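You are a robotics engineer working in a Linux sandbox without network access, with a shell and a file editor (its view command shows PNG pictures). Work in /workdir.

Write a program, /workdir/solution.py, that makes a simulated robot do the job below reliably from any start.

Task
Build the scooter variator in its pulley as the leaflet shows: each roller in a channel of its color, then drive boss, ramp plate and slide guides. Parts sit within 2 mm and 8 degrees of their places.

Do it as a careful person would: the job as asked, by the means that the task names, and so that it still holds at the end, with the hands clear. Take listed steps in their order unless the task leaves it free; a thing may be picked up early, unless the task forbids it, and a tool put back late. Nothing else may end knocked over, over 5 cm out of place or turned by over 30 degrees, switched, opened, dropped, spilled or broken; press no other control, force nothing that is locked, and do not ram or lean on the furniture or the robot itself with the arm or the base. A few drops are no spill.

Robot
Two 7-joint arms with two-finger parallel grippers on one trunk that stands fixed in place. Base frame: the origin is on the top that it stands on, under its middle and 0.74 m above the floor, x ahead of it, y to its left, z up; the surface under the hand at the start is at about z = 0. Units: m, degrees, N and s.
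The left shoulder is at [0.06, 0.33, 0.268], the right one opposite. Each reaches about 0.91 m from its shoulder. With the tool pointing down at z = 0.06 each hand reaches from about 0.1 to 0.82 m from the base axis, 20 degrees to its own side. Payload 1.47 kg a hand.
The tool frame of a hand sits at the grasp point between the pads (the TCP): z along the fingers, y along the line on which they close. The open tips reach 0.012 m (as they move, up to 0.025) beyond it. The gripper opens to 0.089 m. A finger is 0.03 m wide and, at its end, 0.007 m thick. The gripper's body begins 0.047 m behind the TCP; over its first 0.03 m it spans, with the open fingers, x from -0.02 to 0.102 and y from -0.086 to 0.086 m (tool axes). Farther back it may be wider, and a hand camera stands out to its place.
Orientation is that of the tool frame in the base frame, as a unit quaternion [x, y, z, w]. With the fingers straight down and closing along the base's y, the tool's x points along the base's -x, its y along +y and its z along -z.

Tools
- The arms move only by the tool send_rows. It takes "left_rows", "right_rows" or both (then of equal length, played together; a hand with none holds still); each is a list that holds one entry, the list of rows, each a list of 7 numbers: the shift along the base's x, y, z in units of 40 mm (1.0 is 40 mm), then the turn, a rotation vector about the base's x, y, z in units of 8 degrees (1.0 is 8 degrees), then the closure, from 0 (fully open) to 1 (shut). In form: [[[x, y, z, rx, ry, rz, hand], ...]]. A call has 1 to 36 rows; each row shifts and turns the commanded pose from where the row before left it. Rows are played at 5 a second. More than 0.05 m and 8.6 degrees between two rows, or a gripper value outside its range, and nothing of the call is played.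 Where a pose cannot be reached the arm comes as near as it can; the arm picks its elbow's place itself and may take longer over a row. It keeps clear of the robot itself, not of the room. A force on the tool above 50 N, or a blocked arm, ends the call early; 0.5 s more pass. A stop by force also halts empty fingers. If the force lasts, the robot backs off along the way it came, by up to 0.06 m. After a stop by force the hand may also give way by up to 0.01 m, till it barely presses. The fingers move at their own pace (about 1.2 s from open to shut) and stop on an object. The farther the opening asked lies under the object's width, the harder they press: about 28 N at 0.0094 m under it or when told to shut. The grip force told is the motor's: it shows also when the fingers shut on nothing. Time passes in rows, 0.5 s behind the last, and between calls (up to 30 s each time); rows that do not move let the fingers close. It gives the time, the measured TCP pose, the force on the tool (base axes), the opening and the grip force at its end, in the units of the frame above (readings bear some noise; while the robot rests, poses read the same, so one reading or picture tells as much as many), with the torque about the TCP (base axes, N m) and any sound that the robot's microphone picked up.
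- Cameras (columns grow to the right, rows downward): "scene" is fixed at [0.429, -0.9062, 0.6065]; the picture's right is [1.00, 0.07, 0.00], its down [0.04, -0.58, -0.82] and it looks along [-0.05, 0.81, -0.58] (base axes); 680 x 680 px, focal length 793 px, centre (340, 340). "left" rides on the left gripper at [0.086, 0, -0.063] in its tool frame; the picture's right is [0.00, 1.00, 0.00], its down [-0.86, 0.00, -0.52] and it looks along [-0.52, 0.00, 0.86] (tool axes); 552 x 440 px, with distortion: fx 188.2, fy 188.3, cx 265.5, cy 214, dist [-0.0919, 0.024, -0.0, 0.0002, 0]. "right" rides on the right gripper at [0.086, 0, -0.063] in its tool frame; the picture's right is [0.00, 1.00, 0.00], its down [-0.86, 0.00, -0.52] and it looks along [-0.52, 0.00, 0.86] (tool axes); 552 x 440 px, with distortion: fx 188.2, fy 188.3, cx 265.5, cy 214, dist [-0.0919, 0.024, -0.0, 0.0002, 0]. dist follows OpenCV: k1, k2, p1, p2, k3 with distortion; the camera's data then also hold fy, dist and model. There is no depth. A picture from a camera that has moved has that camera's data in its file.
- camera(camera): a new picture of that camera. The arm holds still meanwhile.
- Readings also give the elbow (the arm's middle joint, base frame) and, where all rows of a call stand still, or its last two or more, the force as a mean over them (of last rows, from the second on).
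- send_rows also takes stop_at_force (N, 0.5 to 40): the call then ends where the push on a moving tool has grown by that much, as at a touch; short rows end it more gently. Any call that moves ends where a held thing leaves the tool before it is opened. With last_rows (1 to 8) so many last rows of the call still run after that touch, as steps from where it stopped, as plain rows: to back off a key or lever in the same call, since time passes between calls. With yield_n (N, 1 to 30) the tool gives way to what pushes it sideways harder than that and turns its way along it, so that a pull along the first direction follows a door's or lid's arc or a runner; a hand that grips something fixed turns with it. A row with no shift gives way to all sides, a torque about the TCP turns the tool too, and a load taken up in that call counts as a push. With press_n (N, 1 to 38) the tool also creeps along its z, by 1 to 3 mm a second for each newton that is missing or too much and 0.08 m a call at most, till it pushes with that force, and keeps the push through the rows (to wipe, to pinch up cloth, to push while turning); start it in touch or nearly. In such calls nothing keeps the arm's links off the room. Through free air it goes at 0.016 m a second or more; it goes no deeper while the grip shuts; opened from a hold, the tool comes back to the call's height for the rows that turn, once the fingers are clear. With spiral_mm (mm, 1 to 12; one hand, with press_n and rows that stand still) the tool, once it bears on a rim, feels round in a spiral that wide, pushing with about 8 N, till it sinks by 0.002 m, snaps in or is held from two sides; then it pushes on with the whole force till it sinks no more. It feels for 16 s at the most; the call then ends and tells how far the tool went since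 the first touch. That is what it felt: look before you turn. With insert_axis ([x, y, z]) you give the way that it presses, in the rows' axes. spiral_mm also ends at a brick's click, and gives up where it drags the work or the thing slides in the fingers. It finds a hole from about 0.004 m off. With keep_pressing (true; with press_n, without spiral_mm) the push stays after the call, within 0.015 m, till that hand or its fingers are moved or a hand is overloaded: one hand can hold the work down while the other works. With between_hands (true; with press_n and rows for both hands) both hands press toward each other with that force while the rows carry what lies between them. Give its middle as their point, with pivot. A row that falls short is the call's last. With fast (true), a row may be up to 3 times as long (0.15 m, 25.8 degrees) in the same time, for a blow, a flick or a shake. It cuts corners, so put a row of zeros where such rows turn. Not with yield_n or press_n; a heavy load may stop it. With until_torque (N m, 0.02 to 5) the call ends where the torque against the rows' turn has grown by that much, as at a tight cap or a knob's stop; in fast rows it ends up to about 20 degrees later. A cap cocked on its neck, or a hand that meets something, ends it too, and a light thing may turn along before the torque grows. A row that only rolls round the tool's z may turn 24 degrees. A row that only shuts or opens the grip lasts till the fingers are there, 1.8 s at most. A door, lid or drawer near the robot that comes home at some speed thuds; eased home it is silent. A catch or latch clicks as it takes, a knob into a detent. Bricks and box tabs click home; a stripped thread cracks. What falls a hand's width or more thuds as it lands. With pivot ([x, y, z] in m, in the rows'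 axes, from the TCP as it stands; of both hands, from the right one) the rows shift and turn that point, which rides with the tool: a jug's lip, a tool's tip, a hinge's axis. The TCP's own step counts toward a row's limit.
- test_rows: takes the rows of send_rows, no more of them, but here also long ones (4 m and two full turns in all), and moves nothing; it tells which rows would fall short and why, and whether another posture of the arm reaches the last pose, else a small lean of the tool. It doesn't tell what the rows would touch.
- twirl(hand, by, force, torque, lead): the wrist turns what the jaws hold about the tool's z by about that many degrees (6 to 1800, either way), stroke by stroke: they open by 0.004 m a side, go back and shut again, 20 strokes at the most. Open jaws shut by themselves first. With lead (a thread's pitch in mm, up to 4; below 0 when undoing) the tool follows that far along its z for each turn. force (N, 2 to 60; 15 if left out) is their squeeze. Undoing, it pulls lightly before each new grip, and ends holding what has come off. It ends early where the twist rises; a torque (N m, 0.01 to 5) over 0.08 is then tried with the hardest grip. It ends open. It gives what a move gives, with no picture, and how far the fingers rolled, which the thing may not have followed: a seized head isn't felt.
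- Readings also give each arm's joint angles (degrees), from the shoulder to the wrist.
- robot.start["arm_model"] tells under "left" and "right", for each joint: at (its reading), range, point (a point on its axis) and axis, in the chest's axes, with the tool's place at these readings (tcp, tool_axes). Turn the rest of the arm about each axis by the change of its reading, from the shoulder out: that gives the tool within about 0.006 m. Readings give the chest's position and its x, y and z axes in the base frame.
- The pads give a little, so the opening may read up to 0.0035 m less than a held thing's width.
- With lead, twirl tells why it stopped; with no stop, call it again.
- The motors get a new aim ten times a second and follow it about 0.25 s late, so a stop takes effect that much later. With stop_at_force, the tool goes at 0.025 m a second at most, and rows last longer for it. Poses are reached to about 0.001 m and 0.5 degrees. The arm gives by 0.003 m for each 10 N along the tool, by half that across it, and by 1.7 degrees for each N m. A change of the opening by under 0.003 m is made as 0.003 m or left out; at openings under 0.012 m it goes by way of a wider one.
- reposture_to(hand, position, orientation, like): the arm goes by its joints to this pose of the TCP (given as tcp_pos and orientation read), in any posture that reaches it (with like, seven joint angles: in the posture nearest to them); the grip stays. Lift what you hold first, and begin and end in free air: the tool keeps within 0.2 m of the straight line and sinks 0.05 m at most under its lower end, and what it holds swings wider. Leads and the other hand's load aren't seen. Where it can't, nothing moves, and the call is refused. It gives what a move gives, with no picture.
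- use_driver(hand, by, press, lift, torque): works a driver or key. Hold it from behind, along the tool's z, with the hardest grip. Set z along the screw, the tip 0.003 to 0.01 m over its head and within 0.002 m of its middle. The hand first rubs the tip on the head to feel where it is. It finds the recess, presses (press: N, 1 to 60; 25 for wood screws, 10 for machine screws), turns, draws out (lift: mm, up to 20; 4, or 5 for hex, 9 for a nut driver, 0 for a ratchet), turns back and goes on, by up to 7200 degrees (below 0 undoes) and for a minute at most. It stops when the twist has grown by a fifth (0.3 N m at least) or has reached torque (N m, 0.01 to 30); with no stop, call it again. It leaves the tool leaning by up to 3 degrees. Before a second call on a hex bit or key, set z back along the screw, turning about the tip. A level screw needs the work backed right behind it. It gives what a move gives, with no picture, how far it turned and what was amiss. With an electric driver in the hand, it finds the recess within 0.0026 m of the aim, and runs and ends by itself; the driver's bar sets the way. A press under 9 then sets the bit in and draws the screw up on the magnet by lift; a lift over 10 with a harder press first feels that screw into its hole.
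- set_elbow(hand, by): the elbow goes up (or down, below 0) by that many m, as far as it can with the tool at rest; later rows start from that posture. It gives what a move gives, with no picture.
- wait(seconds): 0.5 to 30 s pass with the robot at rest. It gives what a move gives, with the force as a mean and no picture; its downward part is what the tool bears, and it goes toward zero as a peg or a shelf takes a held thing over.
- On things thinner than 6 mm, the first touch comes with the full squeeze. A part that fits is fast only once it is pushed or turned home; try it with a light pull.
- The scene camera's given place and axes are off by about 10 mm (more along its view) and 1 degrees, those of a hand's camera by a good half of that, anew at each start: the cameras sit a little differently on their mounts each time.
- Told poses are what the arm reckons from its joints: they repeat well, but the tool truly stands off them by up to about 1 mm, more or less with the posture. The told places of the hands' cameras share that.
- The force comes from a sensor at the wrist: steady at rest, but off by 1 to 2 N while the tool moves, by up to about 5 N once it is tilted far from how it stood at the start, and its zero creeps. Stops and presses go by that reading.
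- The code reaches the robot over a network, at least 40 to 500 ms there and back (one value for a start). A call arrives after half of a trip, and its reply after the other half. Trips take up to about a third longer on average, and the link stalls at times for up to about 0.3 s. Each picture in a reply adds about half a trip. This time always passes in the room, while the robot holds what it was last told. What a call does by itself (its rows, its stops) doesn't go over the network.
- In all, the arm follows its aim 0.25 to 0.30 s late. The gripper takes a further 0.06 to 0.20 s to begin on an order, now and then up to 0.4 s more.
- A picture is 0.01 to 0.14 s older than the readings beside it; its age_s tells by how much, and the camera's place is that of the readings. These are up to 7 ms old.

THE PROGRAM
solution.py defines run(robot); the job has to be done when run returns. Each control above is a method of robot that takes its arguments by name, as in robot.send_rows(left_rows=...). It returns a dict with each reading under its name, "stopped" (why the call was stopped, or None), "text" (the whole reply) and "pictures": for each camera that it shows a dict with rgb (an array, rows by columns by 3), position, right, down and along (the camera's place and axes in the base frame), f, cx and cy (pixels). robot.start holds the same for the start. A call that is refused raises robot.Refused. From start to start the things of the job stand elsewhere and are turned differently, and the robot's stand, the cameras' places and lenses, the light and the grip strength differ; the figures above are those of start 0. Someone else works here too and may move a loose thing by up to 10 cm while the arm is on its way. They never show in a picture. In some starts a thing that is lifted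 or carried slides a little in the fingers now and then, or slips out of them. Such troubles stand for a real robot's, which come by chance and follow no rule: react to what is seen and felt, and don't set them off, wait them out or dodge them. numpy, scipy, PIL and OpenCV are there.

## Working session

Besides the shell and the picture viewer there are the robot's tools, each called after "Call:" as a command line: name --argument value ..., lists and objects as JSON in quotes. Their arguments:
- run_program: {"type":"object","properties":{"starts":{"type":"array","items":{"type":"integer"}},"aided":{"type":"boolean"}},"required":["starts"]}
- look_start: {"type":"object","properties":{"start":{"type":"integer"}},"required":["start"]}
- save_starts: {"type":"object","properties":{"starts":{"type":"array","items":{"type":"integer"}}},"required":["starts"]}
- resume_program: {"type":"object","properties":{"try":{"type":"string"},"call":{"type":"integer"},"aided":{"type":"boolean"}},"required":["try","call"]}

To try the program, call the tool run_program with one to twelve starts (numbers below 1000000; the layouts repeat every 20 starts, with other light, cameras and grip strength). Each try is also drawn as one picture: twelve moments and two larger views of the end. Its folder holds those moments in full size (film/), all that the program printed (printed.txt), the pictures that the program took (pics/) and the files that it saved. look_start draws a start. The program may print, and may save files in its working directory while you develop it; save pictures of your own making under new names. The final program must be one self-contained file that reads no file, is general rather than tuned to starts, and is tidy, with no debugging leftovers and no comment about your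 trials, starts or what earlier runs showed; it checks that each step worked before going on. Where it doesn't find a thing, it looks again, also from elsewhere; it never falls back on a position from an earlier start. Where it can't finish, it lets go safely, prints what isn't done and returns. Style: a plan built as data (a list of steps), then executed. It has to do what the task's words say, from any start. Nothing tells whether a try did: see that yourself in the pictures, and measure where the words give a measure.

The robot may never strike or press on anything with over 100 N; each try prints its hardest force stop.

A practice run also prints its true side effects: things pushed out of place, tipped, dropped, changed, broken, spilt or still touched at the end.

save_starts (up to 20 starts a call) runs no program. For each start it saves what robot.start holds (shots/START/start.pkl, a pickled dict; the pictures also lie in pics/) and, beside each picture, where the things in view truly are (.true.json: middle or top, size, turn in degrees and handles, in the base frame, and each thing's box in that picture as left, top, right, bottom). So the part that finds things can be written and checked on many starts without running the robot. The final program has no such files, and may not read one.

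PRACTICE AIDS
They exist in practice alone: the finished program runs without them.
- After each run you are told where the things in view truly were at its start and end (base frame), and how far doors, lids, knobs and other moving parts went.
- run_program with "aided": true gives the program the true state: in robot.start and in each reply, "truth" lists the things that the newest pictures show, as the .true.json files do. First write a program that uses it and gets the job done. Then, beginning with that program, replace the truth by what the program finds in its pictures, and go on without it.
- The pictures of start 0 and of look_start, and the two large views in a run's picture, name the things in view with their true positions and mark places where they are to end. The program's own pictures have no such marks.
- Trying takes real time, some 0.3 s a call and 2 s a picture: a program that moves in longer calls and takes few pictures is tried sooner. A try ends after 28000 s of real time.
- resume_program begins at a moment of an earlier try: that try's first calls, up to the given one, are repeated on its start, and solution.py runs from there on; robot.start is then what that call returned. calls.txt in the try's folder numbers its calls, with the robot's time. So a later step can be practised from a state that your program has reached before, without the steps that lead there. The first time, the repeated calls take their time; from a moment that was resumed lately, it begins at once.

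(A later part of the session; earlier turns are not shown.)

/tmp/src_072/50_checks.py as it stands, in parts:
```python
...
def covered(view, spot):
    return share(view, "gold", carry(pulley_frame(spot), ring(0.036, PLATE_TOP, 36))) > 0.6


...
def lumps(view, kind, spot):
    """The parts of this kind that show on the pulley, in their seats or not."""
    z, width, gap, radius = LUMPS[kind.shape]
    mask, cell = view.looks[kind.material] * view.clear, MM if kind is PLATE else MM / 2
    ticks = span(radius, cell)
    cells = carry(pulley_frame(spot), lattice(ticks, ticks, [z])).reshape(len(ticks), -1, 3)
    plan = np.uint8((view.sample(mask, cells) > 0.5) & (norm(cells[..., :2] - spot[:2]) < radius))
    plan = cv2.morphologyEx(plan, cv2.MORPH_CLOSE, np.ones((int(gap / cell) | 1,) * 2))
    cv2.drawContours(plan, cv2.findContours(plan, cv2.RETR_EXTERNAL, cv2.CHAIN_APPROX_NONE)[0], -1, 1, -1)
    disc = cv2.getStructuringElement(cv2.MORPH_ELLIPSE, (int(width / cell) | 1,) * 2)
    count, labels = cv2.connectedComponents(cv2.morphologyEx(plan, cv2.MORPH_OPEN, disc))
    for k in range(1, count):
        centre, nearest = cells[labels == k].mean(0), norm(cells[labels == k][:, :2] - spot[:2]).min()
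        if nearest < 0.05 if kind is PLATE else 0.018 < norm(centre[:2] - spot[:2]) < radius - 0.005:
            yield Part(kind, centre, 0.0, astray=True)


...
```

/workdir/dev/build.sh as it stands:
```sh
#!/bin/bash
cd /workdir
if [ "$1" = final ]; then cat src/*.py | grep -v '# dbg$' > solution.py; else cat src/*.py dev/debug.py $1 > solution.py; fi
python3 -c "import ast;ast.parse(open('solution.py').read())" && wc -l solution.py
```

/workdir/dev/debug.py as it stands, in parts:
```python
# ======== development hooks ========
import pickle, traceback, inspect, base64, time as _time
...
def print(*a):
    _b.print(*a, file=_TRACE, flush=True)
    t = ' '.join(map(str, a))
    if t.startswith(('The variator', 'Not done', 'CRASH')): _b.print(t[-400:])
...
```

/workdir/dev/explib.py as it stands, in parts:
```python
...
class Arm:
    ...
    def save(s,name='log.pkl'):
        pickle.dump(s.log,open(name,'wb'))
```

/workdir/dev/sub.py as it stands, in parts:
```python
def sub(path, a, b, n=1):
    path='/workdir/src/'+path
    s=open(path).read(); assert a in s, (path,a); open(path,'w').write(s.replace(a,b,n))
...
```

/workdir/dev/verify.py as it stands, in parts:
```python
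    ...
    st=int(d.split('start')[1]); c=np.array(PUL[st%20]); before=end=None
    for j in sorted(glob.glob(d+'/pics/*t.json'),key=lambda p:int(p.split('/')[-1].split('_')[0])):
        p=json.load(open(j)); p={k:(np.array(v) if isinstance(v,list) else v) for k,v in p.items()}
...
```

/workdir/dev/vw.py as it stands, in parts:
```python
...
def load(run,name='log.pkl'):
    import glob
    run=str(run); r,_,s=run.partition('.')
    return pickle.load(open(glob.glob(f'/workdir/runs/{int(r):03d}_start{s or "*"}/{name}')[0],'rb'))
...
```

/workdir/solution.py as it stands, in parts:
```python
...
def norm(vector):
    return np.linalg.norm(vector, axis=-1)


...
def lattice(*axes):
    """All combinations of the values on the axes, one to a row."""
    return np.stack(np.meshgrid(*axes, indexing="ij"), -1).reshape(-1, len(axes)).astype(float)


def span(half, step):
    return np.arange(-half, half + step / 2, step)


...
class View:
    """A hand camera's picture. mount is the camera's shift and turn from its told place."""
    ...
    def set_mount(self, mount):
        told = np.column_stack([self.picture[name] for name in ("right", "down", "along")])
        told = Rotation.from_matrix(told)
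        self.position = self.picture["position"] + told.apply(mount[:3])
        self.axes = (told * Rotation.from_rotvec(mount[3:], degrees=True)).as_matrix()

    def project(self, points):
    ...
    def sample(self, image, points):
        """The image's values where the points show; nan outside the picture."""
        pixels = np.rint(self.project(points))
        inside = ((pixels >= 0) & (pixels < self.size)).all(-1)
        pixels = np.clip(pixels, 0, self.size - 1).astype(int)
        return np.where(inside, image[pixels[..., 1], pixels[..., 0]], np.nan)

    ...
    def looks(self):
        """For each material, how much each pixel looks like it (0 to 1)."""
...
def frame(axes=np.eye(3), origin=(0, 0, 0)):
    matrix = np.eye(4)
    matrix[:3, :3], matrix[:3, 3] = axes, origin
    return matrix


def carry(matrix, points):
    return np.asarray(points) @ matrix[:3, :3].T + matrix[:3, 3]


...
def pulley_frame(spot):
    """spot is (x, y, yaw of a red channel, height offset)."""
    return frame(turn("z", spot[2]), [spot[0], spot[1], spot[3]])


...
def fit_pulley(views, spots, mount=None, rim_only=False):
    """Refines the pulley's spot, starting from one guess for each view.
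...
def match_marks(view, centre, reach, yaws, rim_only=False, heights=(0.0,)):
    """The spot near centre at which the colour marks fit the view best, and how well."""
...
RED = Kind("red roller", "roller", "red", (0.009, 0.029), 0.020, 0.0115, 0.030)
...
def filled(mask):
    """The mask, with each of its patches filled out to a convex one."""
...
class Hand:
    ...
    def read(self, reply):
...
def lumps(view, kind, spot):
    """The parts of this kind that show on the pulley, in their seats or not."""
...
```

View /tmp/m.png

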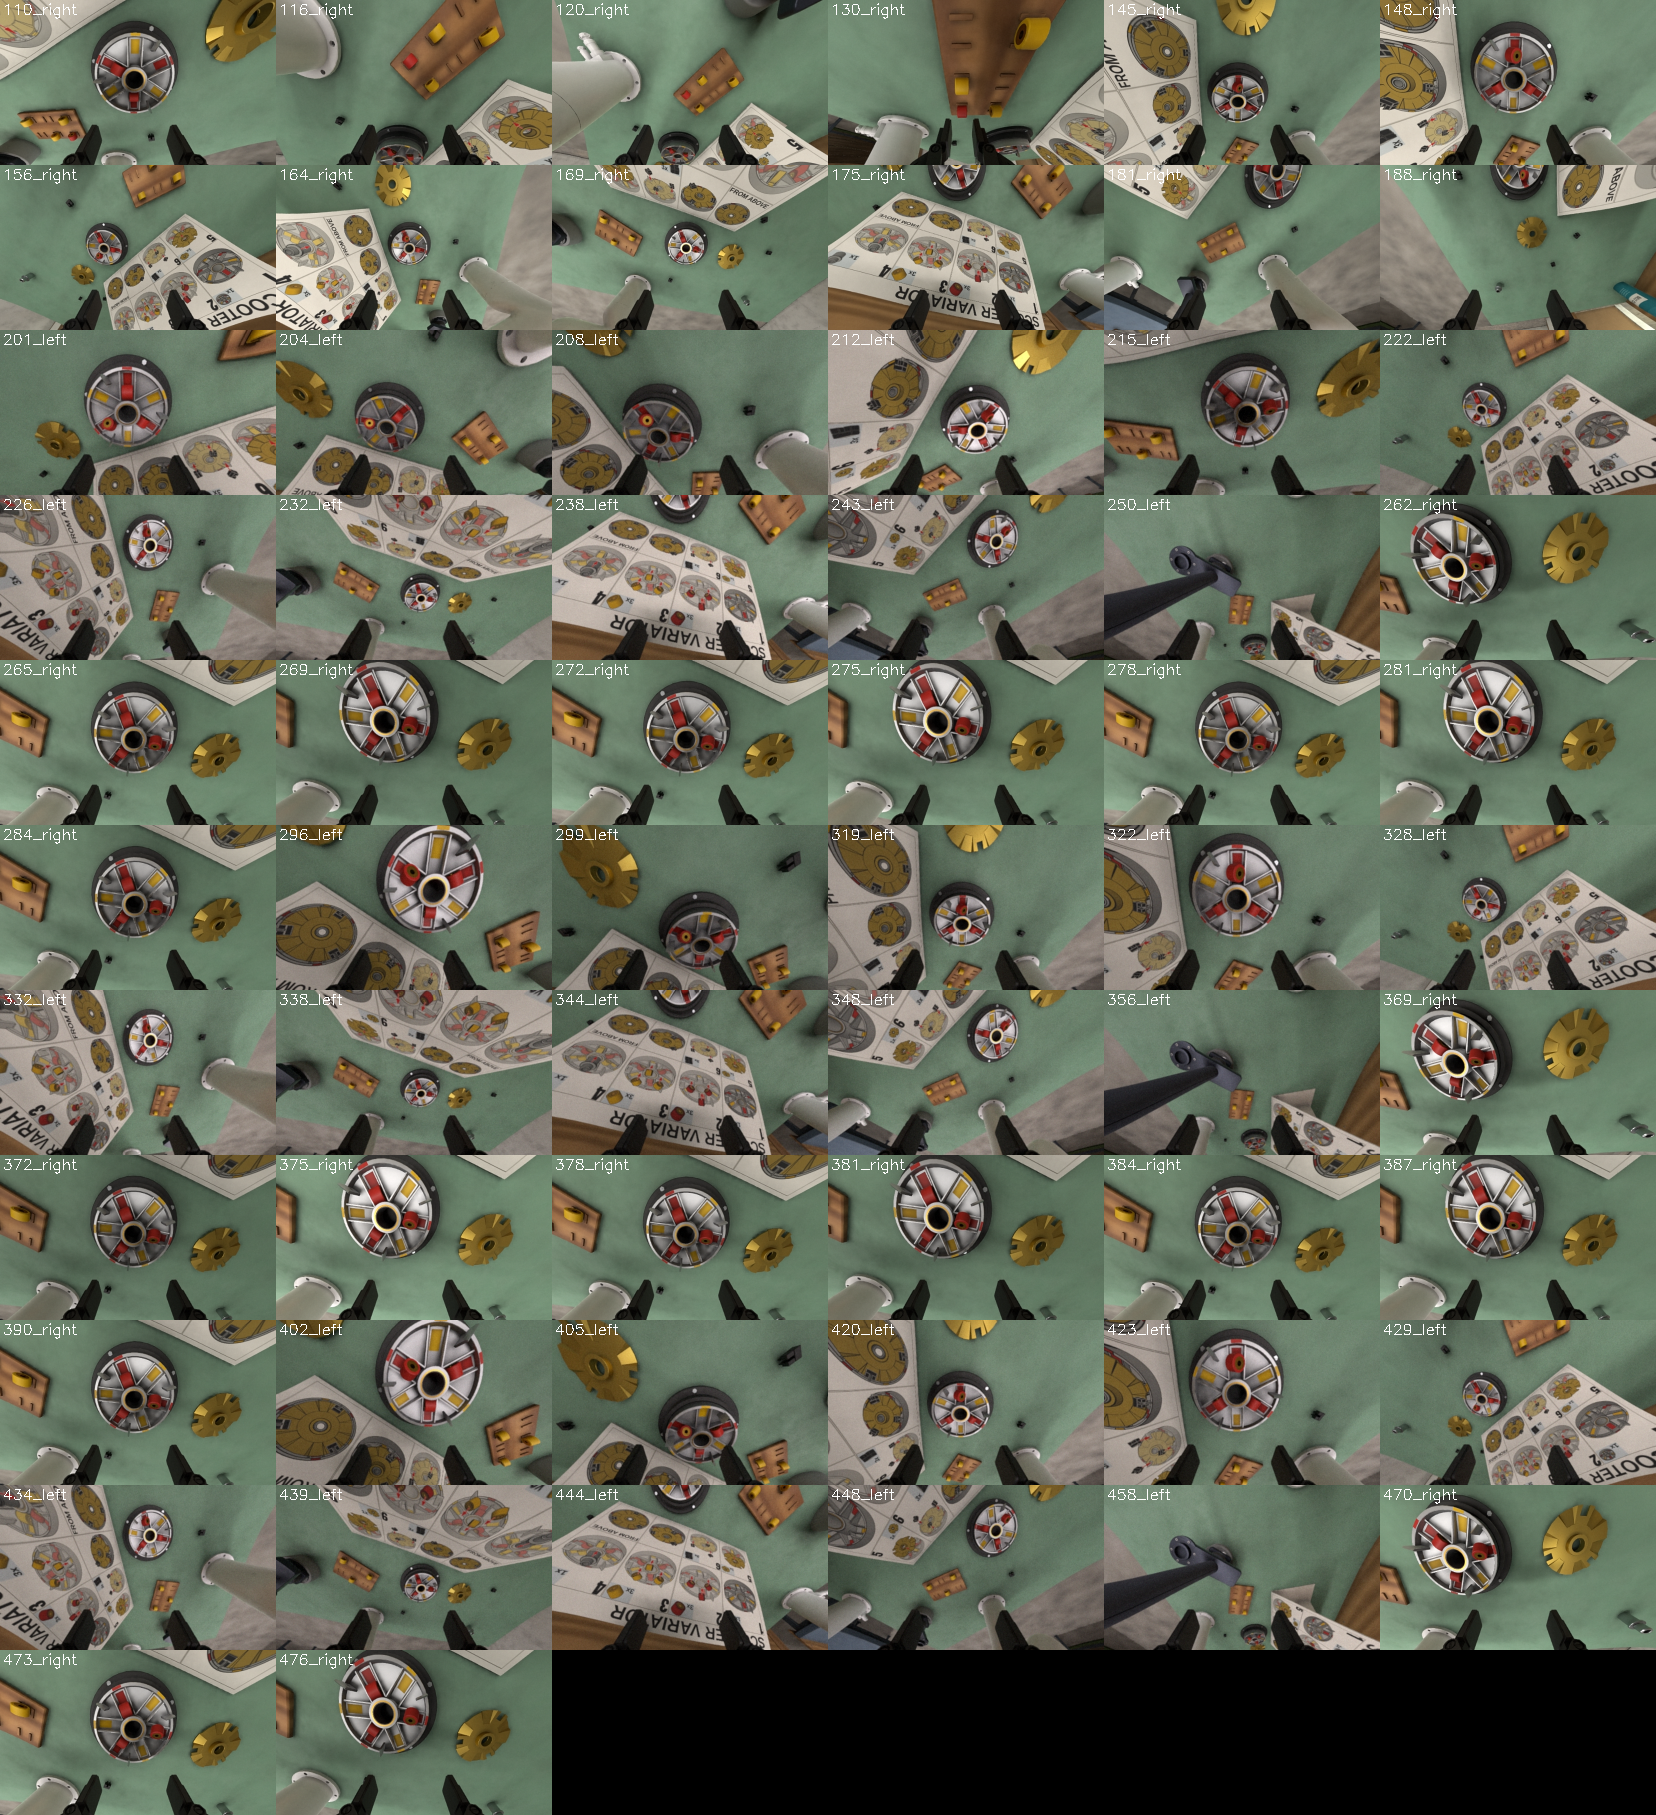

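```bash
cd /workdir; cat > dev/offline.py <<'E'
import sys, glob, json, importlib.util as u, numpy as np, cv2
from PIL import Image
exec(open('/workdir/solution.py').read().split('# ======== development')[0])
def pic(d,name):
    p=json.load(open(f'{d}/pics/{name}.json')); p={k:(np.array(v) if isinstance(v,list) else v) for k,v in p.items()}
    p['rgb']=np.array(Image.open(f'{d}/pics/{name}.png').convert('RGB')); return p
CAM=frame(np.column_stack([[0,1,0],[-0.854,0,-0.5203],[-0.5203,0,0.854]]),[0.086,0,-0.063])
def view_of(d,name,mount,opening=0.089):
    p=pic(d,name); tool=frame(np.column_stack([p['right'],p['down'],p['along']]),p['position'])@np.linalg.inv(CAM)
    return View(p,mount,tool,opening)
def calib(d,names,centre):
    views,spots,yaws=[],[],np.arange(0,120,3)
    for n in names:
        v=view_of(d,n,np.zeros(6)); s,f=match_marks(v,centre,0.03,yaws,False,span(0.016,0.008))
        if f>0.3: views.append(v); spots.append(s); centre,yaws=spots[0],spots[0][2]+span(9,3)
    return fit_pulley(views,spots,np.zeros(6))
E
cat > /tmp/a.py <<'E'
exec(open('/workdir/dev/offline.py').read())
d='/workdir/runs/075_start216'
names=[p.split('/')[-1][:-5] for p in sorted(glob.glob(d+'/pics/*t.json'))]
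print(names[:12], [n for n in names if 470<int(n[:3])<530])
R=calib(d,[n for n in names if 'right' in n][2:7],np.array([.357,-.279,0,0])); print(R)
Lf=calib(d,['201_left','204_left','208_left','212_left','215_left'],np.array([.357,-.279,0,0])); print(Lf)
import pickle; pickle.dump((R,Lf),open('/tmp/cal216.pkl','wb'))
T=[]
for n in ['148_right','262_right','265_right','269_right','296_left','299_left','322_left','402_left']:
    spot,mount,_=R if 'right' in n else Lf
    v=view_of(d,n,mount); s,_,ag=fit_pulley([v],[spot]); 
    print(n,ag,[(carry(np.linalg.inv(pulley_frame(s)),p.position)*1000).round(1).tolist() for p in lumps(v,RED,s)])
    t=span(0.062,0.0005); cells=carry(pulley_frame(s),lattice(t,t,[0.041])).reshape(len(t),-1,3); px=v.project(cells).astype(np.float32)
    im=cv2.remap(v.picture['rgb'],px[...,0],px[...,1],cv2.INTER_CUBIC); im=np.clip(im*1.4,0,255).astype(np.uint8)
    m=np.nan_to_num(v.sample(v.looks['red'],cells)); cv2.putText(im,n,(2,14),0,0.5,(255,255,255),1)
    T.append(np.vstack([im,np.dstack([np.uint8(m*255)]*3)]))
Image.fromarray(np.vstack([np.hstack(T[:4]),np.hstack(T[4:])])).resize((1400,1400)).save('/tmp/m.png')
E
python3 /tmp/a.py
```

```text
['000_left', '000_right', '002_left', '005_right', '015_right', '019_right', '024_right', '029_right', '034_right', '038_right', '041_right', '049_right'] ['473_right', '476_right', '480_right', '483_right', '486_right', '506_right', '510_right', '513_right', '520_right', '529_right']
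(array([ 3.57455449e-01, -2.79450504e-01,  7.49666248e+01, -4.57375901e-08]), array([-2.58836016e-05,  2.79945361e-03, -2.16287167e-02,  6.40528451e-01,
       -5.17330015e-01, -3.60063283e-02]), np.float64(102.0))
(array([ 3.56980428e-01, -2.79915786e-01,  7.88240656e+01,  5.21332201e-09]), array([-3.40301284e-04,  2.79265716e-03, -1.33578787e-03, -6.01030710e-01,
        8.50335519e-01, -6.92165638e-01]), np.float64(94.6))
148_right 47.0 [[-18.3, 25.8, 41.0], [30.0, 2.4, 41.0]]
262_right 106.0 [[-20.0, -37.0, 41.0], [-14.5, 27.9, 41.0], [30.1, 1.7, 41.0]]
265_right 125.0 [[-16.2, 28.0, 41.0], [-11.2, -31.7, 41.0], [30.7, 0.0, 41.0]]
269_right 123.0 [[-15.8, 27.5, 41.0], [29.9, 0.1, 41.0]]
296_left 114.0 [[-16.8, -31.1, 41.0], [-15.9, 27.3, 41.0], [29.9, -0.2, 41.0]]
299_left 75.0 [[-16.5, -30.3, 41.0], [-13.1, 27.6, 41.0], [32.8, -0.1, 41.0]]
322_left 122.0 [[-15.8, 27.2, 41.0], [30.5, -0.2, 41.0]]
402_left 110.0 [[-15.6, -29.4, 41.0], [-15.8, 27.4, 41.0], [30.0, -0.2, 41.0]]
```

View /tmp/m.png

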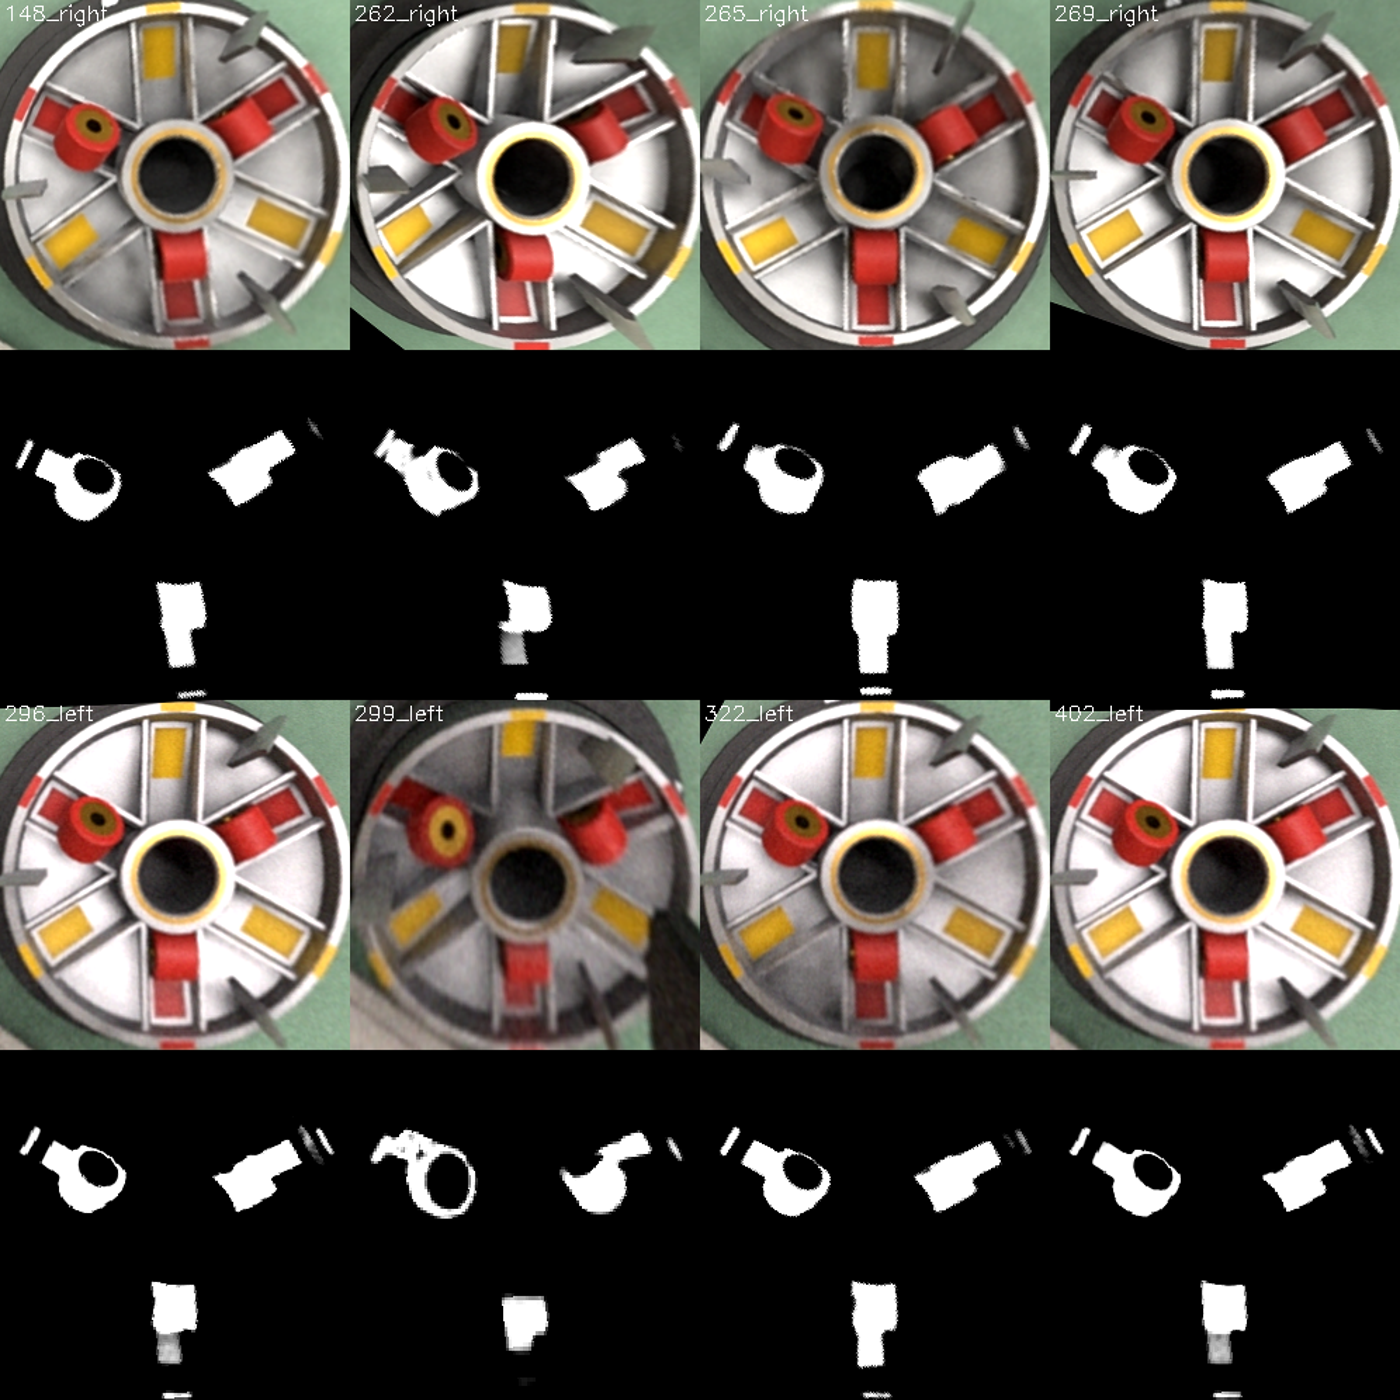

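```bash
cd /workdir; cat dev/ld.py; python3 - <<'E'
exec(open('/workdir/dev/sub.py').read())
sub('50_checks.py','''    plan = cv2.morphologyEx(plan, cv2.MORPH_CLOSE, np.ones((int(gap / cell) | 1,) * 2))
''','''    if kind is RED:     # its brass core belongs to it
        plan |= filled(plan) & (view.sample(view.looks["gold"], cells) > 0.5)
    plan = cv2.morphologyEx(plan, cv2.MORPH_CLOSE, np.ones((int(gap / cell) | 1,) * 2))
''')
E
mkdir -p /tmp/new; cat src/*.py | grep -v '# dbg$' > /tmp/new/solution.py
cat > /tmp/b.py <<'E'
import pickle, sys, glob, json, importlib.util as u, numpy as np, cv2
from PIL import Image
def load(name,path):
    s=u.spec_from_file_location(name,path); m=u.module_from_spec(s); sys.modules[name]=m; s.loader.exec_module(m); return m
old,new=load('old','/workdir/dev/final_075.py'),load('new','/tmp/new/solution.py')
exec(open('/workdir/dev/offline.py').read())
d='/workdir/runs/075_start216'; R,Lf=pickle.load(open('/tmp/cal216.pkl','rb'))
names=[p.split('/')[-1][:-5] for p in sorted(glob.glob(d+'/pics/*t.json'))]
a=b=c=0
for n in names:
    if not 140<int(n[:3])<490: continue
    spot,mount,_=R if 'right' in n else Lf
    v=view_of(d,n,mount)
    if v.position[2]>0.25: continue
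    s,_,ag=fit_pulley([v],[spot])
    f=lambda m:any(norm(carry(np.linalg.inv(pulley_frame(s)),p.position)[:2]-[-.015,-.031])<0.009 for p in m.lumps(v,m.RED,s))
    a+=f(old); b+=f(new); c+=1
    if not f(new): print('missed',n,ag)
print('stray seen old/new/of',a,b,c)
n=diff=0
for p in sorted(glob.glob('/workdir/runs/073_*/log.pkl')+glob.glob('/workdir/runs/06[38]_*/log.pkl')):
    for i,e in enumerate(pickle.load(open(p,'rb'))):
        if e['tag']!='review': continue
        v=View(e['pic'],e['mount'],e['tool'],e['w']); s=e['pulley']
        if covered(v,s): continue
        A,B=([(carry(np.linalg.inv(pulley_frame(s)),q.position)[:2]*1000).round(1) for q in m.lumps(v,m.RED,s)] for m in (old,new)); n+=1
        if len(A)!=len(B) or (len(A) and abs(np.array(A)-np.array(B)).max()>1): diff+=1; print(p.split('/')[-2],i,np.array(A).tolist(),np.array(B).tolist())
print(n,diff)
E
python3 /tmp/b.py
```

```text
import glob,pickle,json,sys,time
import numpy as np
np.set_printoptions(suppress=True,linewidth=200)
exec(compile(''.join(open(f).read() for f in sorted(glob.glob('/workdir/src/*.py'))),'solution_src','exec'))
sys.path.insert(0,'/workdir/dev')
from vw import *
def truth(i):
    th={}
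    for cam in ('scene','left','right'):
        for t in json.load(open(f'/workdir/shots/{i}/pics/000_{cam}.true.json'))['things']: th.setdefault((t['name'],tuple(t['centre'])),t)
    return list(th.values())
def start(i): return pickle.load(open(f'/workdir/shots/{i}/start.pkl','rb'))
def mk(l): return View(l['pic'],l['mount'],l['tool'],l['w'])
def zoom(v,centre,h,z,gamma=.6):
    c=v.project(np.array(centre)); lo=np.round(c).astype(int)-h
    im=cv2.copyMakeBorder(v.picture['rgb'],200,200,200,200,0)[lo[1]+200:lo[1]+200+2*h,lo[0]+200:lo[0]+200+2*h]
    im=(255*(cv2.resize(im,None,fx=z,fy=z,interpolation=cv2.INTER_CUBIC)/255.)**gamma).astype(np.uint8)
    def line(pts,col=(0,255,255),closed=True):
        cv2.polylines(im,[np.int32(((v.project(np.array(pts))-lo+.5)*z-.5)*16)],closed,col,1,cv2.LINE_AA,4)
    return im,line
def outline(v,shape,where,h=25,z=8,gamma=.55,draw=True):
    im,line=zoom(v,carry(where,corners(shape)).mean(0),h,z,gamma)
    if draw:
        for s in shape: line(carry(where,s.upper)); line(carry(where,s.lower),(255,0,255))
    return im
stray seen old/new/of 21 37 37
278 0
```

```bash
cd /workdir; cat dev/x_drop2.py; dev/build.sh
```

```text
_seat = Workshop.seat
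_DROPPED = set()
def _dropping_seat(s, hand, step):
    rng = np.random.default_rng(int(abs(s.pulley[0]) * 1e7) + PLAN.index(step))
    if step in _DROPPED or rng.random() > _ODDS.get(step.kind.shape, 0):
        _DROPPED.add(step)
        return _seat(s, hand, step)
    _DROPPED.add(step)
    poses, merit = s.endings(hand, step, hand.load, hand.pose)
    order = [i for i in np.argsort(-merit) if np.isfinite(merit[i])]
    if step.kind in (BOSS, PLATE):
        off = polar(rng.uniform(0.0, 0.06), bearing(hand.pose[:2] - s.pulley[:2]))
    else:
        off = s.sector(step)[:3, :3] @ [rng.uniform(0, 0.04), rng.uniform(-0.001, 0.001), 0]
    off = np.r_[off, rng.uniform(-1, 1) * norm(off) * 400, 0]
    s.travel(hand, [[hand.aloft(poses[i] + off)] for i in order])
    print('    TEST DROP?', step, (off[:2] * 1000).round(), (norm(off[:2]) * 1000).round())
    hand.load = None
    hand.set_opening(hand.opening + 0.01)
    hand.move(raised(hand.pose, 0.05), rest=5)
    hand.look()
    for t in _LOG[-1]['truth']:
        d = carry(np.linalg.inv(pulley_frame(s.pulley)), t['centre'])
        if t['name'] == step.kind.name and norm(d[:2]) < 0.2: print('    LANDED? r %.0f a %.0f z %.0f tilt %s yaw %.0f' % (norm(d[:2]) * 1e3, bearing(d), d[2] * 1e3, t['tilt'], wrap(t['yaw'] - s.pulley[2])))
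    raise Dropped('test drop')
Workshop.seat = _dropping_seat
TRIES_PER_STEP = 6
2150 solution.py
```

Call:
run_program --starts '[216]' --aided true

```text
start 216: the program ran to its end; ended at 973 s after 549 calls; force stops 0; side effects: none; picture: runs/076_start216/film.png
truly, at the start (base frame, m): red roller middle [0.114, -0.082, 0.02], turned -66.0 degrees; yellow roller middle [0.136, -0.129, 0.02], turned -66.0 degrees; red roller middle [0.157, -0.177, 0.02], turned -66.0 degrees; yellow roller middle [0.164, -0.06, 0.02], turned -66.0 degrees; red roller middle [0.185, -0.107, 0.02], turned -66.0 degrees; yellow roller middle [0.206, -0.155, 0.02], turned -66.0 degrees; drive boss middle [0.488, -0.675, 0.025], turned -176.0 degrees; ramp plate middle [0.489, -0.41, 0.01], turned 128.0 degrees; slide guide middle [0.217, -0.38, 0.008], turned 33.0 degrees; slide guide middle [0.633, -0.332, 0.008], turned 172.0 degrees; slide guide middle [0.633, -0.465, 0.008], turned -128.0 degrees; leaflet middle [0.461, -0.1, 0.133], turned -48.0 degrees; variator pulley middle [0.357, -0.279, 0.035], turned -45.0 degrees; roller rest middle [0.161, -0.119, 0.007], turned -66.0 degrees
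truly, at the end (base frame, m): red roller middle [0.329, -0.287, 0.036], turned -165.0 degrees; yellow roller middle [0.336, -0.259, 0.036], turned 135.0 degrees; red roller middle [0.365, -0.252, 0.036], turned -105.0 degrees; yellow roller middle [0.35, -0.307, 0.036], turned -105.0 degrees; drive boss middle [0.357, -0.279, 0.041], turned -132.0 degrees; ramp plate middle [0.357, -0.28, 0.055], turned -164.0 degrees; slide guide middle [0.325, -0.312, 0.056], turned -134.0 degrees; slide guide middle [0.401, -0.291, 0.056], turned -15.0 degrees; slide guide middle [0.345, -0.236, 0.056], turned 106.0 degrees; leaflet middle [0.461, -0.1, 0.133], turned -48.0 degrees
The variator is built.
```

```bash
cd /workdir; python3 dev/ev.py 076 | cut -c1-200; sed -i 's/raise Dropped/raise Failed/' dev/x_drop2.py dev/x_drop3.py dev/x_drop.py; sed -e 's/rng.uniform(0, 0.04), rng.uniform(-0.001, 0.001)/rng.uniform(-0.006, 0.012), rng.uniform(-0.007, 0.007)/' -e 's/^TRIES_PER_STEP = 6/TRIES_PER_STEP = 10/' dev/x_drop2.py > /tmp/x.py; echo '_ODDS=dict(roller=0.5)' >> /tmp/x.py; echo 'PLAN[:] = PLAN[:6]' >> /tmp/x.py; dev/build.sh /tmp/x.py; grep -n "Step(PLATE)\|PLAN" src/60_shop.py | head -20
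```

```text
== 076_start216
  335 slide guide at 150 degrees: the slide guide is not where it was seen
  340 set down [  0.69   -0.377   0.032  90.    -24.   ] [ 0.3 -0.5 -0.1]
  366 [call 387 STOP] stopped in row 14 (right hand): the held thing left the tool; the commanded pose is now the measured one
  366 slide guide at 150 degrees: the slide guide slipped out of the fingers
  405 slide True, again
  459 set down [  0.332  -0.494   0.032 150.    -24.   ] [-0.  -0.8 -0. ]
  487 The variator is built.
  487 [calls 549]
2179 solution.py
12:PLAN = [*(Step(RED, angle) for angle in CHANNELS["red"]),
15:        Step(PLATE),
175:        centre, yaws, rim_only = self.pulley, np.arange(0, 120, 3), Step(PLATE) in self.done
312:        taken = [step for step in PLAN if step.kind is GUIDE and closed and notch_taken(view, self.sector(step))]
313:        for step in PLAN:
324:        if covers and Step(PLATE) not in self.done:
326:        for kind in (GUIDE,) if Step(PLATE) in self.done else () if covers else (RED, YELLOW):
533:        plate, agreeing = fit_plate(view, self.seats(Step(PLATE))[0])
683:        execute(shop, PLAN)
690:    missing = [str(step) for step in PLAN if step not in shop.done]
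```

Call:
run_program --starts '[176,180,182,183,187,191,193,199]' --aided true

```text
start 176: the program did not end by itself; ended at 87 s after 64 calls; force stops 0; side effects: none; picture: runs/077_start176/film.png
truly, at the start (base frame, m): red roller middle [0.114, -0.082, 0.02], turned -66.0 degrees; yellow roller middle [0.136, -0.129, 0.02], turned -66.0 degrees; red roller middle [0.157, -0.177, 0.02], turned -66.0 degrees; yellow roller middle [0.164, -0.06, 0.02], turned -66.0 degrees; red roller middle [0.185, -0.107, 0.02], turned -66.0 degrees; yellow roller middle [0.206, -0.155, 0.02], turned -66.0 degrees; drive boss middle [0.488, -0.675, 0.025], turned -176.0 degrees; ramp plate middle [0.489, -0.41, 0.01], turned 128.0 degrees; slide guide middle [0.217, -0.38, 0.008], turned 33.0 degrees; slide guide middle [0.633, -0.332, 0.008], turned 172.0 degrees; slide guide middle [0.633, -0.465, 0.008], turned -128.0 degrees; leaflet middle [0.461, -0.1, 0.133], turned -48.0 degrees; variator pulley middle [0.357, -0.279, 0.035], turned -45.0 degrees; roller rest middle [0.161, -0.119, 0.007], turned -66.0 degrees
truly, at the end (base frame, m): red roller middle [0.114, -0.082, 0.02], turned -66.0 degrees; yellow roller middle [0.136, -0.129, 0.02], turned -66.0 degrees; red roller middle [0.157, -0.177, 0.02], turned -66.0 degrees; yellow roller middle [0.164, -0.06, 0.02], turned -66.0 degrees; red roller middle [0.388, -0.248, 0.036], turned -124.0 degrees; yellow roller middle [0.206, -0.155, 0.02], turned -66.0 degrees; drive boss middle [0.488, -0.675, 0.025], turned -176.0 degrees; ramp plate middle [0.489, -0.41, 0.01], turned 128.0 degrees; slide guide middle [0.217, -0.38, 0.008], turned 33.0 degrees; slide guide middle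 [0.633, -0.332, 0.008], turned 172.0 degrees; slide guide middle [0.633, -0.465, 0.008], turned -128.0 degrees; variator pulley middle [0.357, -0.279, 0.035], turned -45.0 degrees; leaflet middle [0.461, -0.1, 0.133], turned -48.0 degrees; roller rest middle [0.161, -0.119, 0.007], turned -66.0 degrees

start 180: the program ran to its end; ended at 641 s after 426 calls; force stops 0; side effects: none; picture: runs/077_start180/film.png
truly, at the start (base frame, m): red roller middle [0.218, 0.021, 0.02], turned -48.0 degrees; yellow roller middle [0.253, -0.018, 0.02], turned -48.0 degrees; red roller middle [0.288, -0.056, 0.02], turned -48.0 degrees; yellow roller middle [0.258, 0.057, 0.02], turned -48.0 degrees; red roller middle [0.293, 0.019, 0.02], turned -48.0 degrees; yellow roller middle [0.328, -0.02, 0.02], turned -48.0 degrees; drive boss middle [0.48, -0.143, 0.025], turned 144.0 degrees; ramp plate middle [0.562, -0.293, 0.01], turned -159.0 degrees; slide guide middle [0.22, -0.14, 0.008], turned 153.0 degrees; slide guide middle [0.261, -0.301, 0.008], turned 139.0 degrees; slide guide middle [0.463, -0.434, 0.008], turned -175.0 degrees; leaflet middle [0.622, -0.009, 0.133], turned -44.0 degrees; variator pulley middle [0.357, -0.209, 0.035], turned -45.0 degrees; roller rest middle [0.273, 0.0, 0.007], turned -48.0 degrees
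truly, at the end (base frame, m): red roller middle [0.379, -0.229, 0.036], turned -44.0 degrees; yellow roller middle [0.337, -0.188, 0.036], turned -44.0 degrees; red roller middle [0.365, -0.181, 0.036], turned -104.0 degrees; yellow roller middle [0.351, -0.237, 0.036], turned 76.0 degrees; red roller middle [0.33, -0.217, 0.036], turned -164.0 degrees; yellow roller middle [0.386, -0.201, 0.036], turned 16.0 degrees; drive boss middle [0.48, -0.143, 0.025], turned 144.0 degrees; ramp plate middle [0.562, -0.293, 0.01], turned -159.0 degrees; slide guide middle [0.22, -0.14, 0.008], turned 153.0 degrees; slide guide middle [0.261, -0.301, 0.008], turned 139.0 degrees; slide guide middle [0.463, -0.434, 0.008], turned -175.0 degrees
The variator is built.

start 182: the program ran to its end; ended at 448 s after 310 calls; force stops 0; side effects: none; picture: runs/077_start182/film.png
truly, at the start (base frame, m): red roller middle [0.21, 0.414, 0.02], turned -79.0 degrees; yellow roller middle [0.22, 0.363, 0.02], turned -79.0 degrees; red roller middle [0.23, 0.312, 0.02], turned -79.0 degrees; yellow roller middle [0.263, 0.424, 0.02], turned -79.0 degrees; red roller middle [0.273, 0.373, 0.02], turned -79.0 degrees; yellow roller middle [0.283, 0.322, 0.02], turned -79.0 degrees; drive boss middle [0.23, -0.156, 0.025], turned 84.0 degrees; ramp plate middle [0.312, -0.039, 0.01], turned 153.0 degrees; slide guide middle [0.179, 0.133, 0.008], turned 66.0 degrees; slide guide middle [0.199, 0.043, 0.008], turned -18.0 degrees; slide guide middle [0.278, -0.251, 0.008], turned 161.0 degrees; variator pulley middle [0.305, 0.15, 0.035], turned -90.0 degrees; leaflet middle [0.596, 0.228, 0.133], turned -75.0 degrees
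truly, at the end (base frame, m): red roller middle [0.307, 0.121, 0.036], turned 94.0 degrees; yellow roller middle [0.331, 0.137, 0.036], turned 154.0 degrees; red roller middle [0.279, 0.163, 0.036], turned 154.0 degrees; yellow roller middle [0.303, 0.179, 0.036], turned -87.0 degrees; red roller middle [0.329, 0.166, 0.036], turned -146.0 degrees; yellow roller middle [0.281, 0.133, 0.036], turned -146.0 degrees; drive boss middle [0.23, -0.156, 0.025], turned 84.0 degrees; ramp plate middle [0.312, -0.039, 0.01], turned 153.0 degrees; slide guide middle [0.179, 0.133, 0.008], turned 66.0 degrees; slide guide middle [0.199, 0.043, 0.008], turned -18.0 degrees; slide guide middle [0.278, -0.251, 0.008], turned 161.0 degrees
The variator is built.

start 183: the program ran to its end; ended at 613 s after 332 calls; force stops 0; side effects: none; picture: runs/077_start183/film.png
truly, at the start (base frame, m): red roller middle [0.301, 0.407, 0.02], turned -124.0 degrees; yellow roller middle [0.272, 0.364, 0.02], turned -124.0 degrees; red roller middle [0.242, 0.321, 0.02], turned -124.0 degrees; yellow roller middle [0.346, 0.376, 0.02], turned -124.0 degrees; red roller middle [0.316, 0.333, 0.02], turned -124.0 degrees; yellow roller middle [0.287, 0.29, 0.02], turned -124.0 degrees; drive boss middle [0.137, 0.172, 0.025], turned -111.0 degrees; ramp plate middle [0.293, -0.032, 0.01], turned 76.0 degrees; slide guide middle [0.198, -0.203, 0.008], turned 44.0 degrees; slide guide middle [0.273, -0.13, 0.008], turned -86.0 degrees; slide guide middle [0.149, 0.089, 0.008], turned 92.0 degrees; leaflet middle [0.561, 0.18, 0.133], turned -108.0 degrees; roller rest middle [0.294, 0.348, 0.007], turned -124.0 degrees; variator pulley middle [0.255,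 0.15, 0.035], turned -90.0 degrees
truly, at the end (base frame, m): red roller middle [0.23, 0.164, 0.036], turned 150.0 degrees; yellow roller middle [0.28, 0.135, 0.036], turned 149.0 degrees; red roller middle [0.254, 0.121, 0.036], turned 90.0 degrees; yellow roller middle [0.254, 0.178, 0.036], turned 90.0 degrees; red roller middle [0.279, 0.164, 0.036], turned -150.0 degrees; yellow roller middle [0.229, 0.135, 0.036], turned -154.0 degrees; drive boss middle [0.137, 0.172, 0.025], turned -111.0 degrees; ramp plate middle [0.293, -0.032, 0.01], turned 76.0 degrees; slide guide middle [0.198, -0.203, 0.008], turned 44.0 degrees; slide guide middle [0.273, -0.13, 0.008], turned -86.0 degrees; slide guide middle [0.149, 0.089, 0.008], turned 92.0 degrees
The variator is built.

start 187: the program did not end by itself; ended at 276 s after 191 calls; force stops 0; side effects: none; picture: runs/077_start187/film.png
truly, at the start (base frame, m): red roller middle [0.46, 0.454, 0.02], turned -103.0 degrees; yellow roller middle [0.448, 0.403, 0.02], turned -103.0 degrees; red roller middle [0.436, 0.353, 0.02], turned -103.0 degrees; yellow roller middle [0.512, 0.441, 0.02], turned -103.0 degrees; red roller middle [0.5, 0.391, 0.02], turned -103.0 degrees; yellow roller middle [0.488, 0.34, 0.02], turned -103.0 degrees; drive boss middle [0.115, -0.122, 0.025], turned -38.0 degrees; ramp plate middle [0.29, 0.049, 0.01], turned 109.0 degrees; slide guide middle [0.169, -0.053, 0.008], turned 8.0 degrees; slide guide middle [0.165, 0.142, 0.008], turned 131.0 degrees; slide guide middle [0.164, 0.19, 0.008], turned -104.0 degrees; leaflet middle [0.491, -0.054, 0.133], turned -133.0 degrees; variator pulley middle [0.357, 0.209, 0.035], turned -135.0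 degrees; roller rest middle [0.474, 0.396, 0.007], turned -103.0 degrees
truly, at the end (base frame, m): red roller middle [0.386, 0.207, 0.036], turned 177.0 degrees; yellow roller middle [0.317, 0.188, 0.036], turned -100.0 degrees; red roller middle [0.344, 0.234, 0.036], turned -63.0 degrees; yellow roller middle [0.512, 0.441, 0.02], turned -103.0 degrees; red roller middle [0.341, 0.184, 0.036], turned -123.0 degrees; yellow roller middle [0.488, 0.34, 0.02], turned -103.0 degrees; drive boss middle [0.115, -0.122, 0.025], turned -38.0 degrees; ramp plate middle [0.29, 0.049, 0.01], turned 109.0 degrees; slide guide middle [0.169, -0.053, 0.008], turned 8.0 degrees; slide guide middle [0.165, 0.142, 0.008], turned 131.0 degrees; slide guide middle [0.164, 0.19, 0.008], turned -104.0 degrees; variator pulley middle [0.357, 0.208, 0.035], turned -123.0 degrees; roller rest middle [0.474, 0.396, 0.007], turned -103.0 degrees; leaflet middle [0.491, -0.054, 0.133], turned -133.0 degrees

start 191: the program ran to its end; ended at 421 s after 280 calls; force stops 0; side effects: none; picture: runs/077_start191/film.png
truly, at the start (base frame, m): red roller middle [0.252, 0.398, 0.02], turned -63.0 degrees; yellow roller middle [0.275, 0.352, 0.02], turned -63.0 degrees; red roller middle [0.299, 0.306, 0.02], turned -63.0 degrees; yellow roller middle [0.3, 0.423, 0.02], turned -63.0 degrees; red roller middle [0.323, 0.376, 0.02], turned -63.0 degrees; yellow roller middle [0.347, 0.33, 0.02], turned -63.0 degrees; drive boss middle [0.099, -0.034, 0.025], turned -3.0 degrees; ramp plate middle [0.307, -0.105, 0.01], turned -23.0 degrees; slide guide middle [0.169, 0.038, 0.008], turned 47.0 degrees; slide guide middle [0.191, -0.176, 0.008], turned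 177.0 degrees; slide guide middle [0.342, 0.112, 0.008], turned -127.0 degrees; leaflet middle [0.505, 0.051, 0.133], turned -88.0 degrees; variator pulley middle [0.205, 0.15, 0.035], turned -90.0 degrees; roller rest middle [0.3, 0.364, 0.007], turned -63.0 degrees
truly, at the end (base frame, m): red roller middle [0.206, 0.121, 0.036], turned -89.0 degrees; yellow roller middle [0.23, 0.136, 0.036], turned -30.0 degrees; red roller middle [0.179, 0.164, 0.036], turned -28.0 degrees; yellow roller middle [0.204, 0.179, 0.036], turned -83.0 degrees; red roller middle [0.229, 0.165, 0.036], turned -149.0 degrees; yellow roller middle [0.18, 0.135, 0.036], turned -148.0 degrees; drive boss middle [0.099, -0.034, 0.025], turned -3.0 degrees; ramp plate middle [0.307, -0.105, 0.01], turned -23.0 degrees; slide guide middle [0.169, 0.038, 0.008], turned 47.0 degrees; slide guide middle [0.191, -0.176, 0.008], turned 177.0 degrees; slide guide middle [0.342, 0.112, 0.008], turned -127.0 degrees
The variator is built.

start 193: the program ran to its end; ended at 1603 s after 868 calls; force stops 0; side effects: none; picture: runs/077_start193/film.png
truly, at the start (base frame, m): red roller middle [0.072, -0.144, 0.02], turned -53.0 degrees; yellow roller middle [0.104, -0.185, 0.02], turned -53.0 degrees; red roller middle [0.135, -0.226, 0.02], turned -53.0 degrees; yellow roller middle [0.115, -0.111, 0.02], turned -53.0 degrees; red roller middle [0.147, -0.152, 0.02], turned -53.0 degrees; yellow roller middle [0.178, -0.194, 0.02], turned -53.0 degrees; drive boss middle [0.526, -0.246, 0.025], turned -26.0 degrees; ramp plate middle [0.522, -0.407, 0.01], turned -7.0 degrees; slide guide middle [0.489, -0.522, 0.008], turned -81.0 degrees; slide guide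 middle [0.275, -0.449, 0.008], turned 172.0 degrees; slide guide middle [0.328, -0.574, 0.008], turned -160.0 degrees; leaflet middle [0.614, -0.107, 0.133], turned -50.0 degrees; variator pulley middle [0.357, -0.279, 0.035], turned -45.0 degrees; roller rest middle [0.126, -0.169, 0.007], turned -53.0 degrees
truly, at the end (base frame, m): red roller middle [0.328, -0.28, 0.036], turned -179.0 degrees; red roller middle [0.372, -0.304, 0.036], turned 120.0 degrees; yellow roller middle [0.342, -0.255, 0.036], turned 121.0 degrees; red roller middle [0.371, -0.254, 0.036], turned -119.0 degrees; yellow roller middle [0.343, -0.304, 0.036], turned -119.0 degrees; drive boss middle [0.526, -0.246, 0.025], turned -26.0 degrees; ramp plate middle [0.522, -0.407, 0.01], turned -7.0 degrees; slide guide middle [0.489, -0.522, 0.008], turned -81.0 degrees; slide guide middle [0.275, -0.449, 0.008], turned 172.0 degrees; slide guide middle [0.328, -0.574, 0.008], turned -160.0 degrees; leaflet middle [0.614, -0.107, 0.133], turned -50.0 degrees
The variator is built.

start 199: the program did not end by itself; ended at 384 s after 282 calls; force stops 0; side effects: none; picture: runs/077_start199/film.png
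truly, at the start (base frame, m): red roller middle [0.552, 0.34, 0.02], turned -159.0 degrees; yellow roller middle [0.503, 0.322, 0.02], turned -159.0 degrees; red roller middle [0.455, 0.303, 0.02], turned -159.0 degrees; yellow roller middle [0.571, 0.29, 0.02], turned -159.0 degrees; red roller middle [0.523, 0.271, 0.02], turned -159.0 degrees; yellow roller middle [0.474, 0.253, 0.02], turned -159.0 degrees; drive boss middle [0.243, -0.056, 0.025], turned 83.0 degrees; ramp plate middle [0.248, 0.099, 0.01], turned 37.0 degrees; slide guide middle [0.044, 0.11, 0.008], turned 164.0 degrees; slide guide middle [0.422, 0.11, 0.008], turned 81.0 degrees; slide guide middle [0.148, -0.014, 0.008], turned 168.0 degrees; variator pulley middle [0.357, 0.209, 0.035], turned -135.0 degrees; roller rest middle [0.512, 0.296, 0.007], turned -159.0 degrees; leaflet middle [0.64, 0.069, 0.133], turned -136.0 degrees
truly, at the end (base frame, m): yellow roller middle [0.503, 0.322, 0.02], turned -159.0 degrees; red roller middle [0.338, 0.187, 0.036], turned 48.0 degrees; yellow roller middle [0.571, 0.29, 0.02], turned -159.0 degrees; red roller middle [0.394, 0.202, 0.042], turned -177.0 degrees; yellow roller middle [0.474, 0.253, 0.02], turned -159.0 degrees; drive boss middle [0.243, -0.056, 0.025], turned 83.0 degrees; ramp plate middle [0.248, 0.099, 0.01], turned 37.0 degrees; slide guide middle [0.044, 0.11, 0.008], turned 164.0 degrees; slide guide middle [0.422, 0.11, 0.008], turned 81.0 degrees; slide guide middle [0.148, -0.014, 0.008], turned 168.0 degrees; variator pulley middle [0.358, 0.208, 0.035], turned -132.0 degrees; roller rest middle [0.512, 0.296, 0.007], turned -159.0 degrees; leaflet middle [0.64, 0.069, 0.133], turned -136.0 degrees; belt cleaner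 can middle [0.255, -0.467, 0.095], turned -121.0 degrees
```

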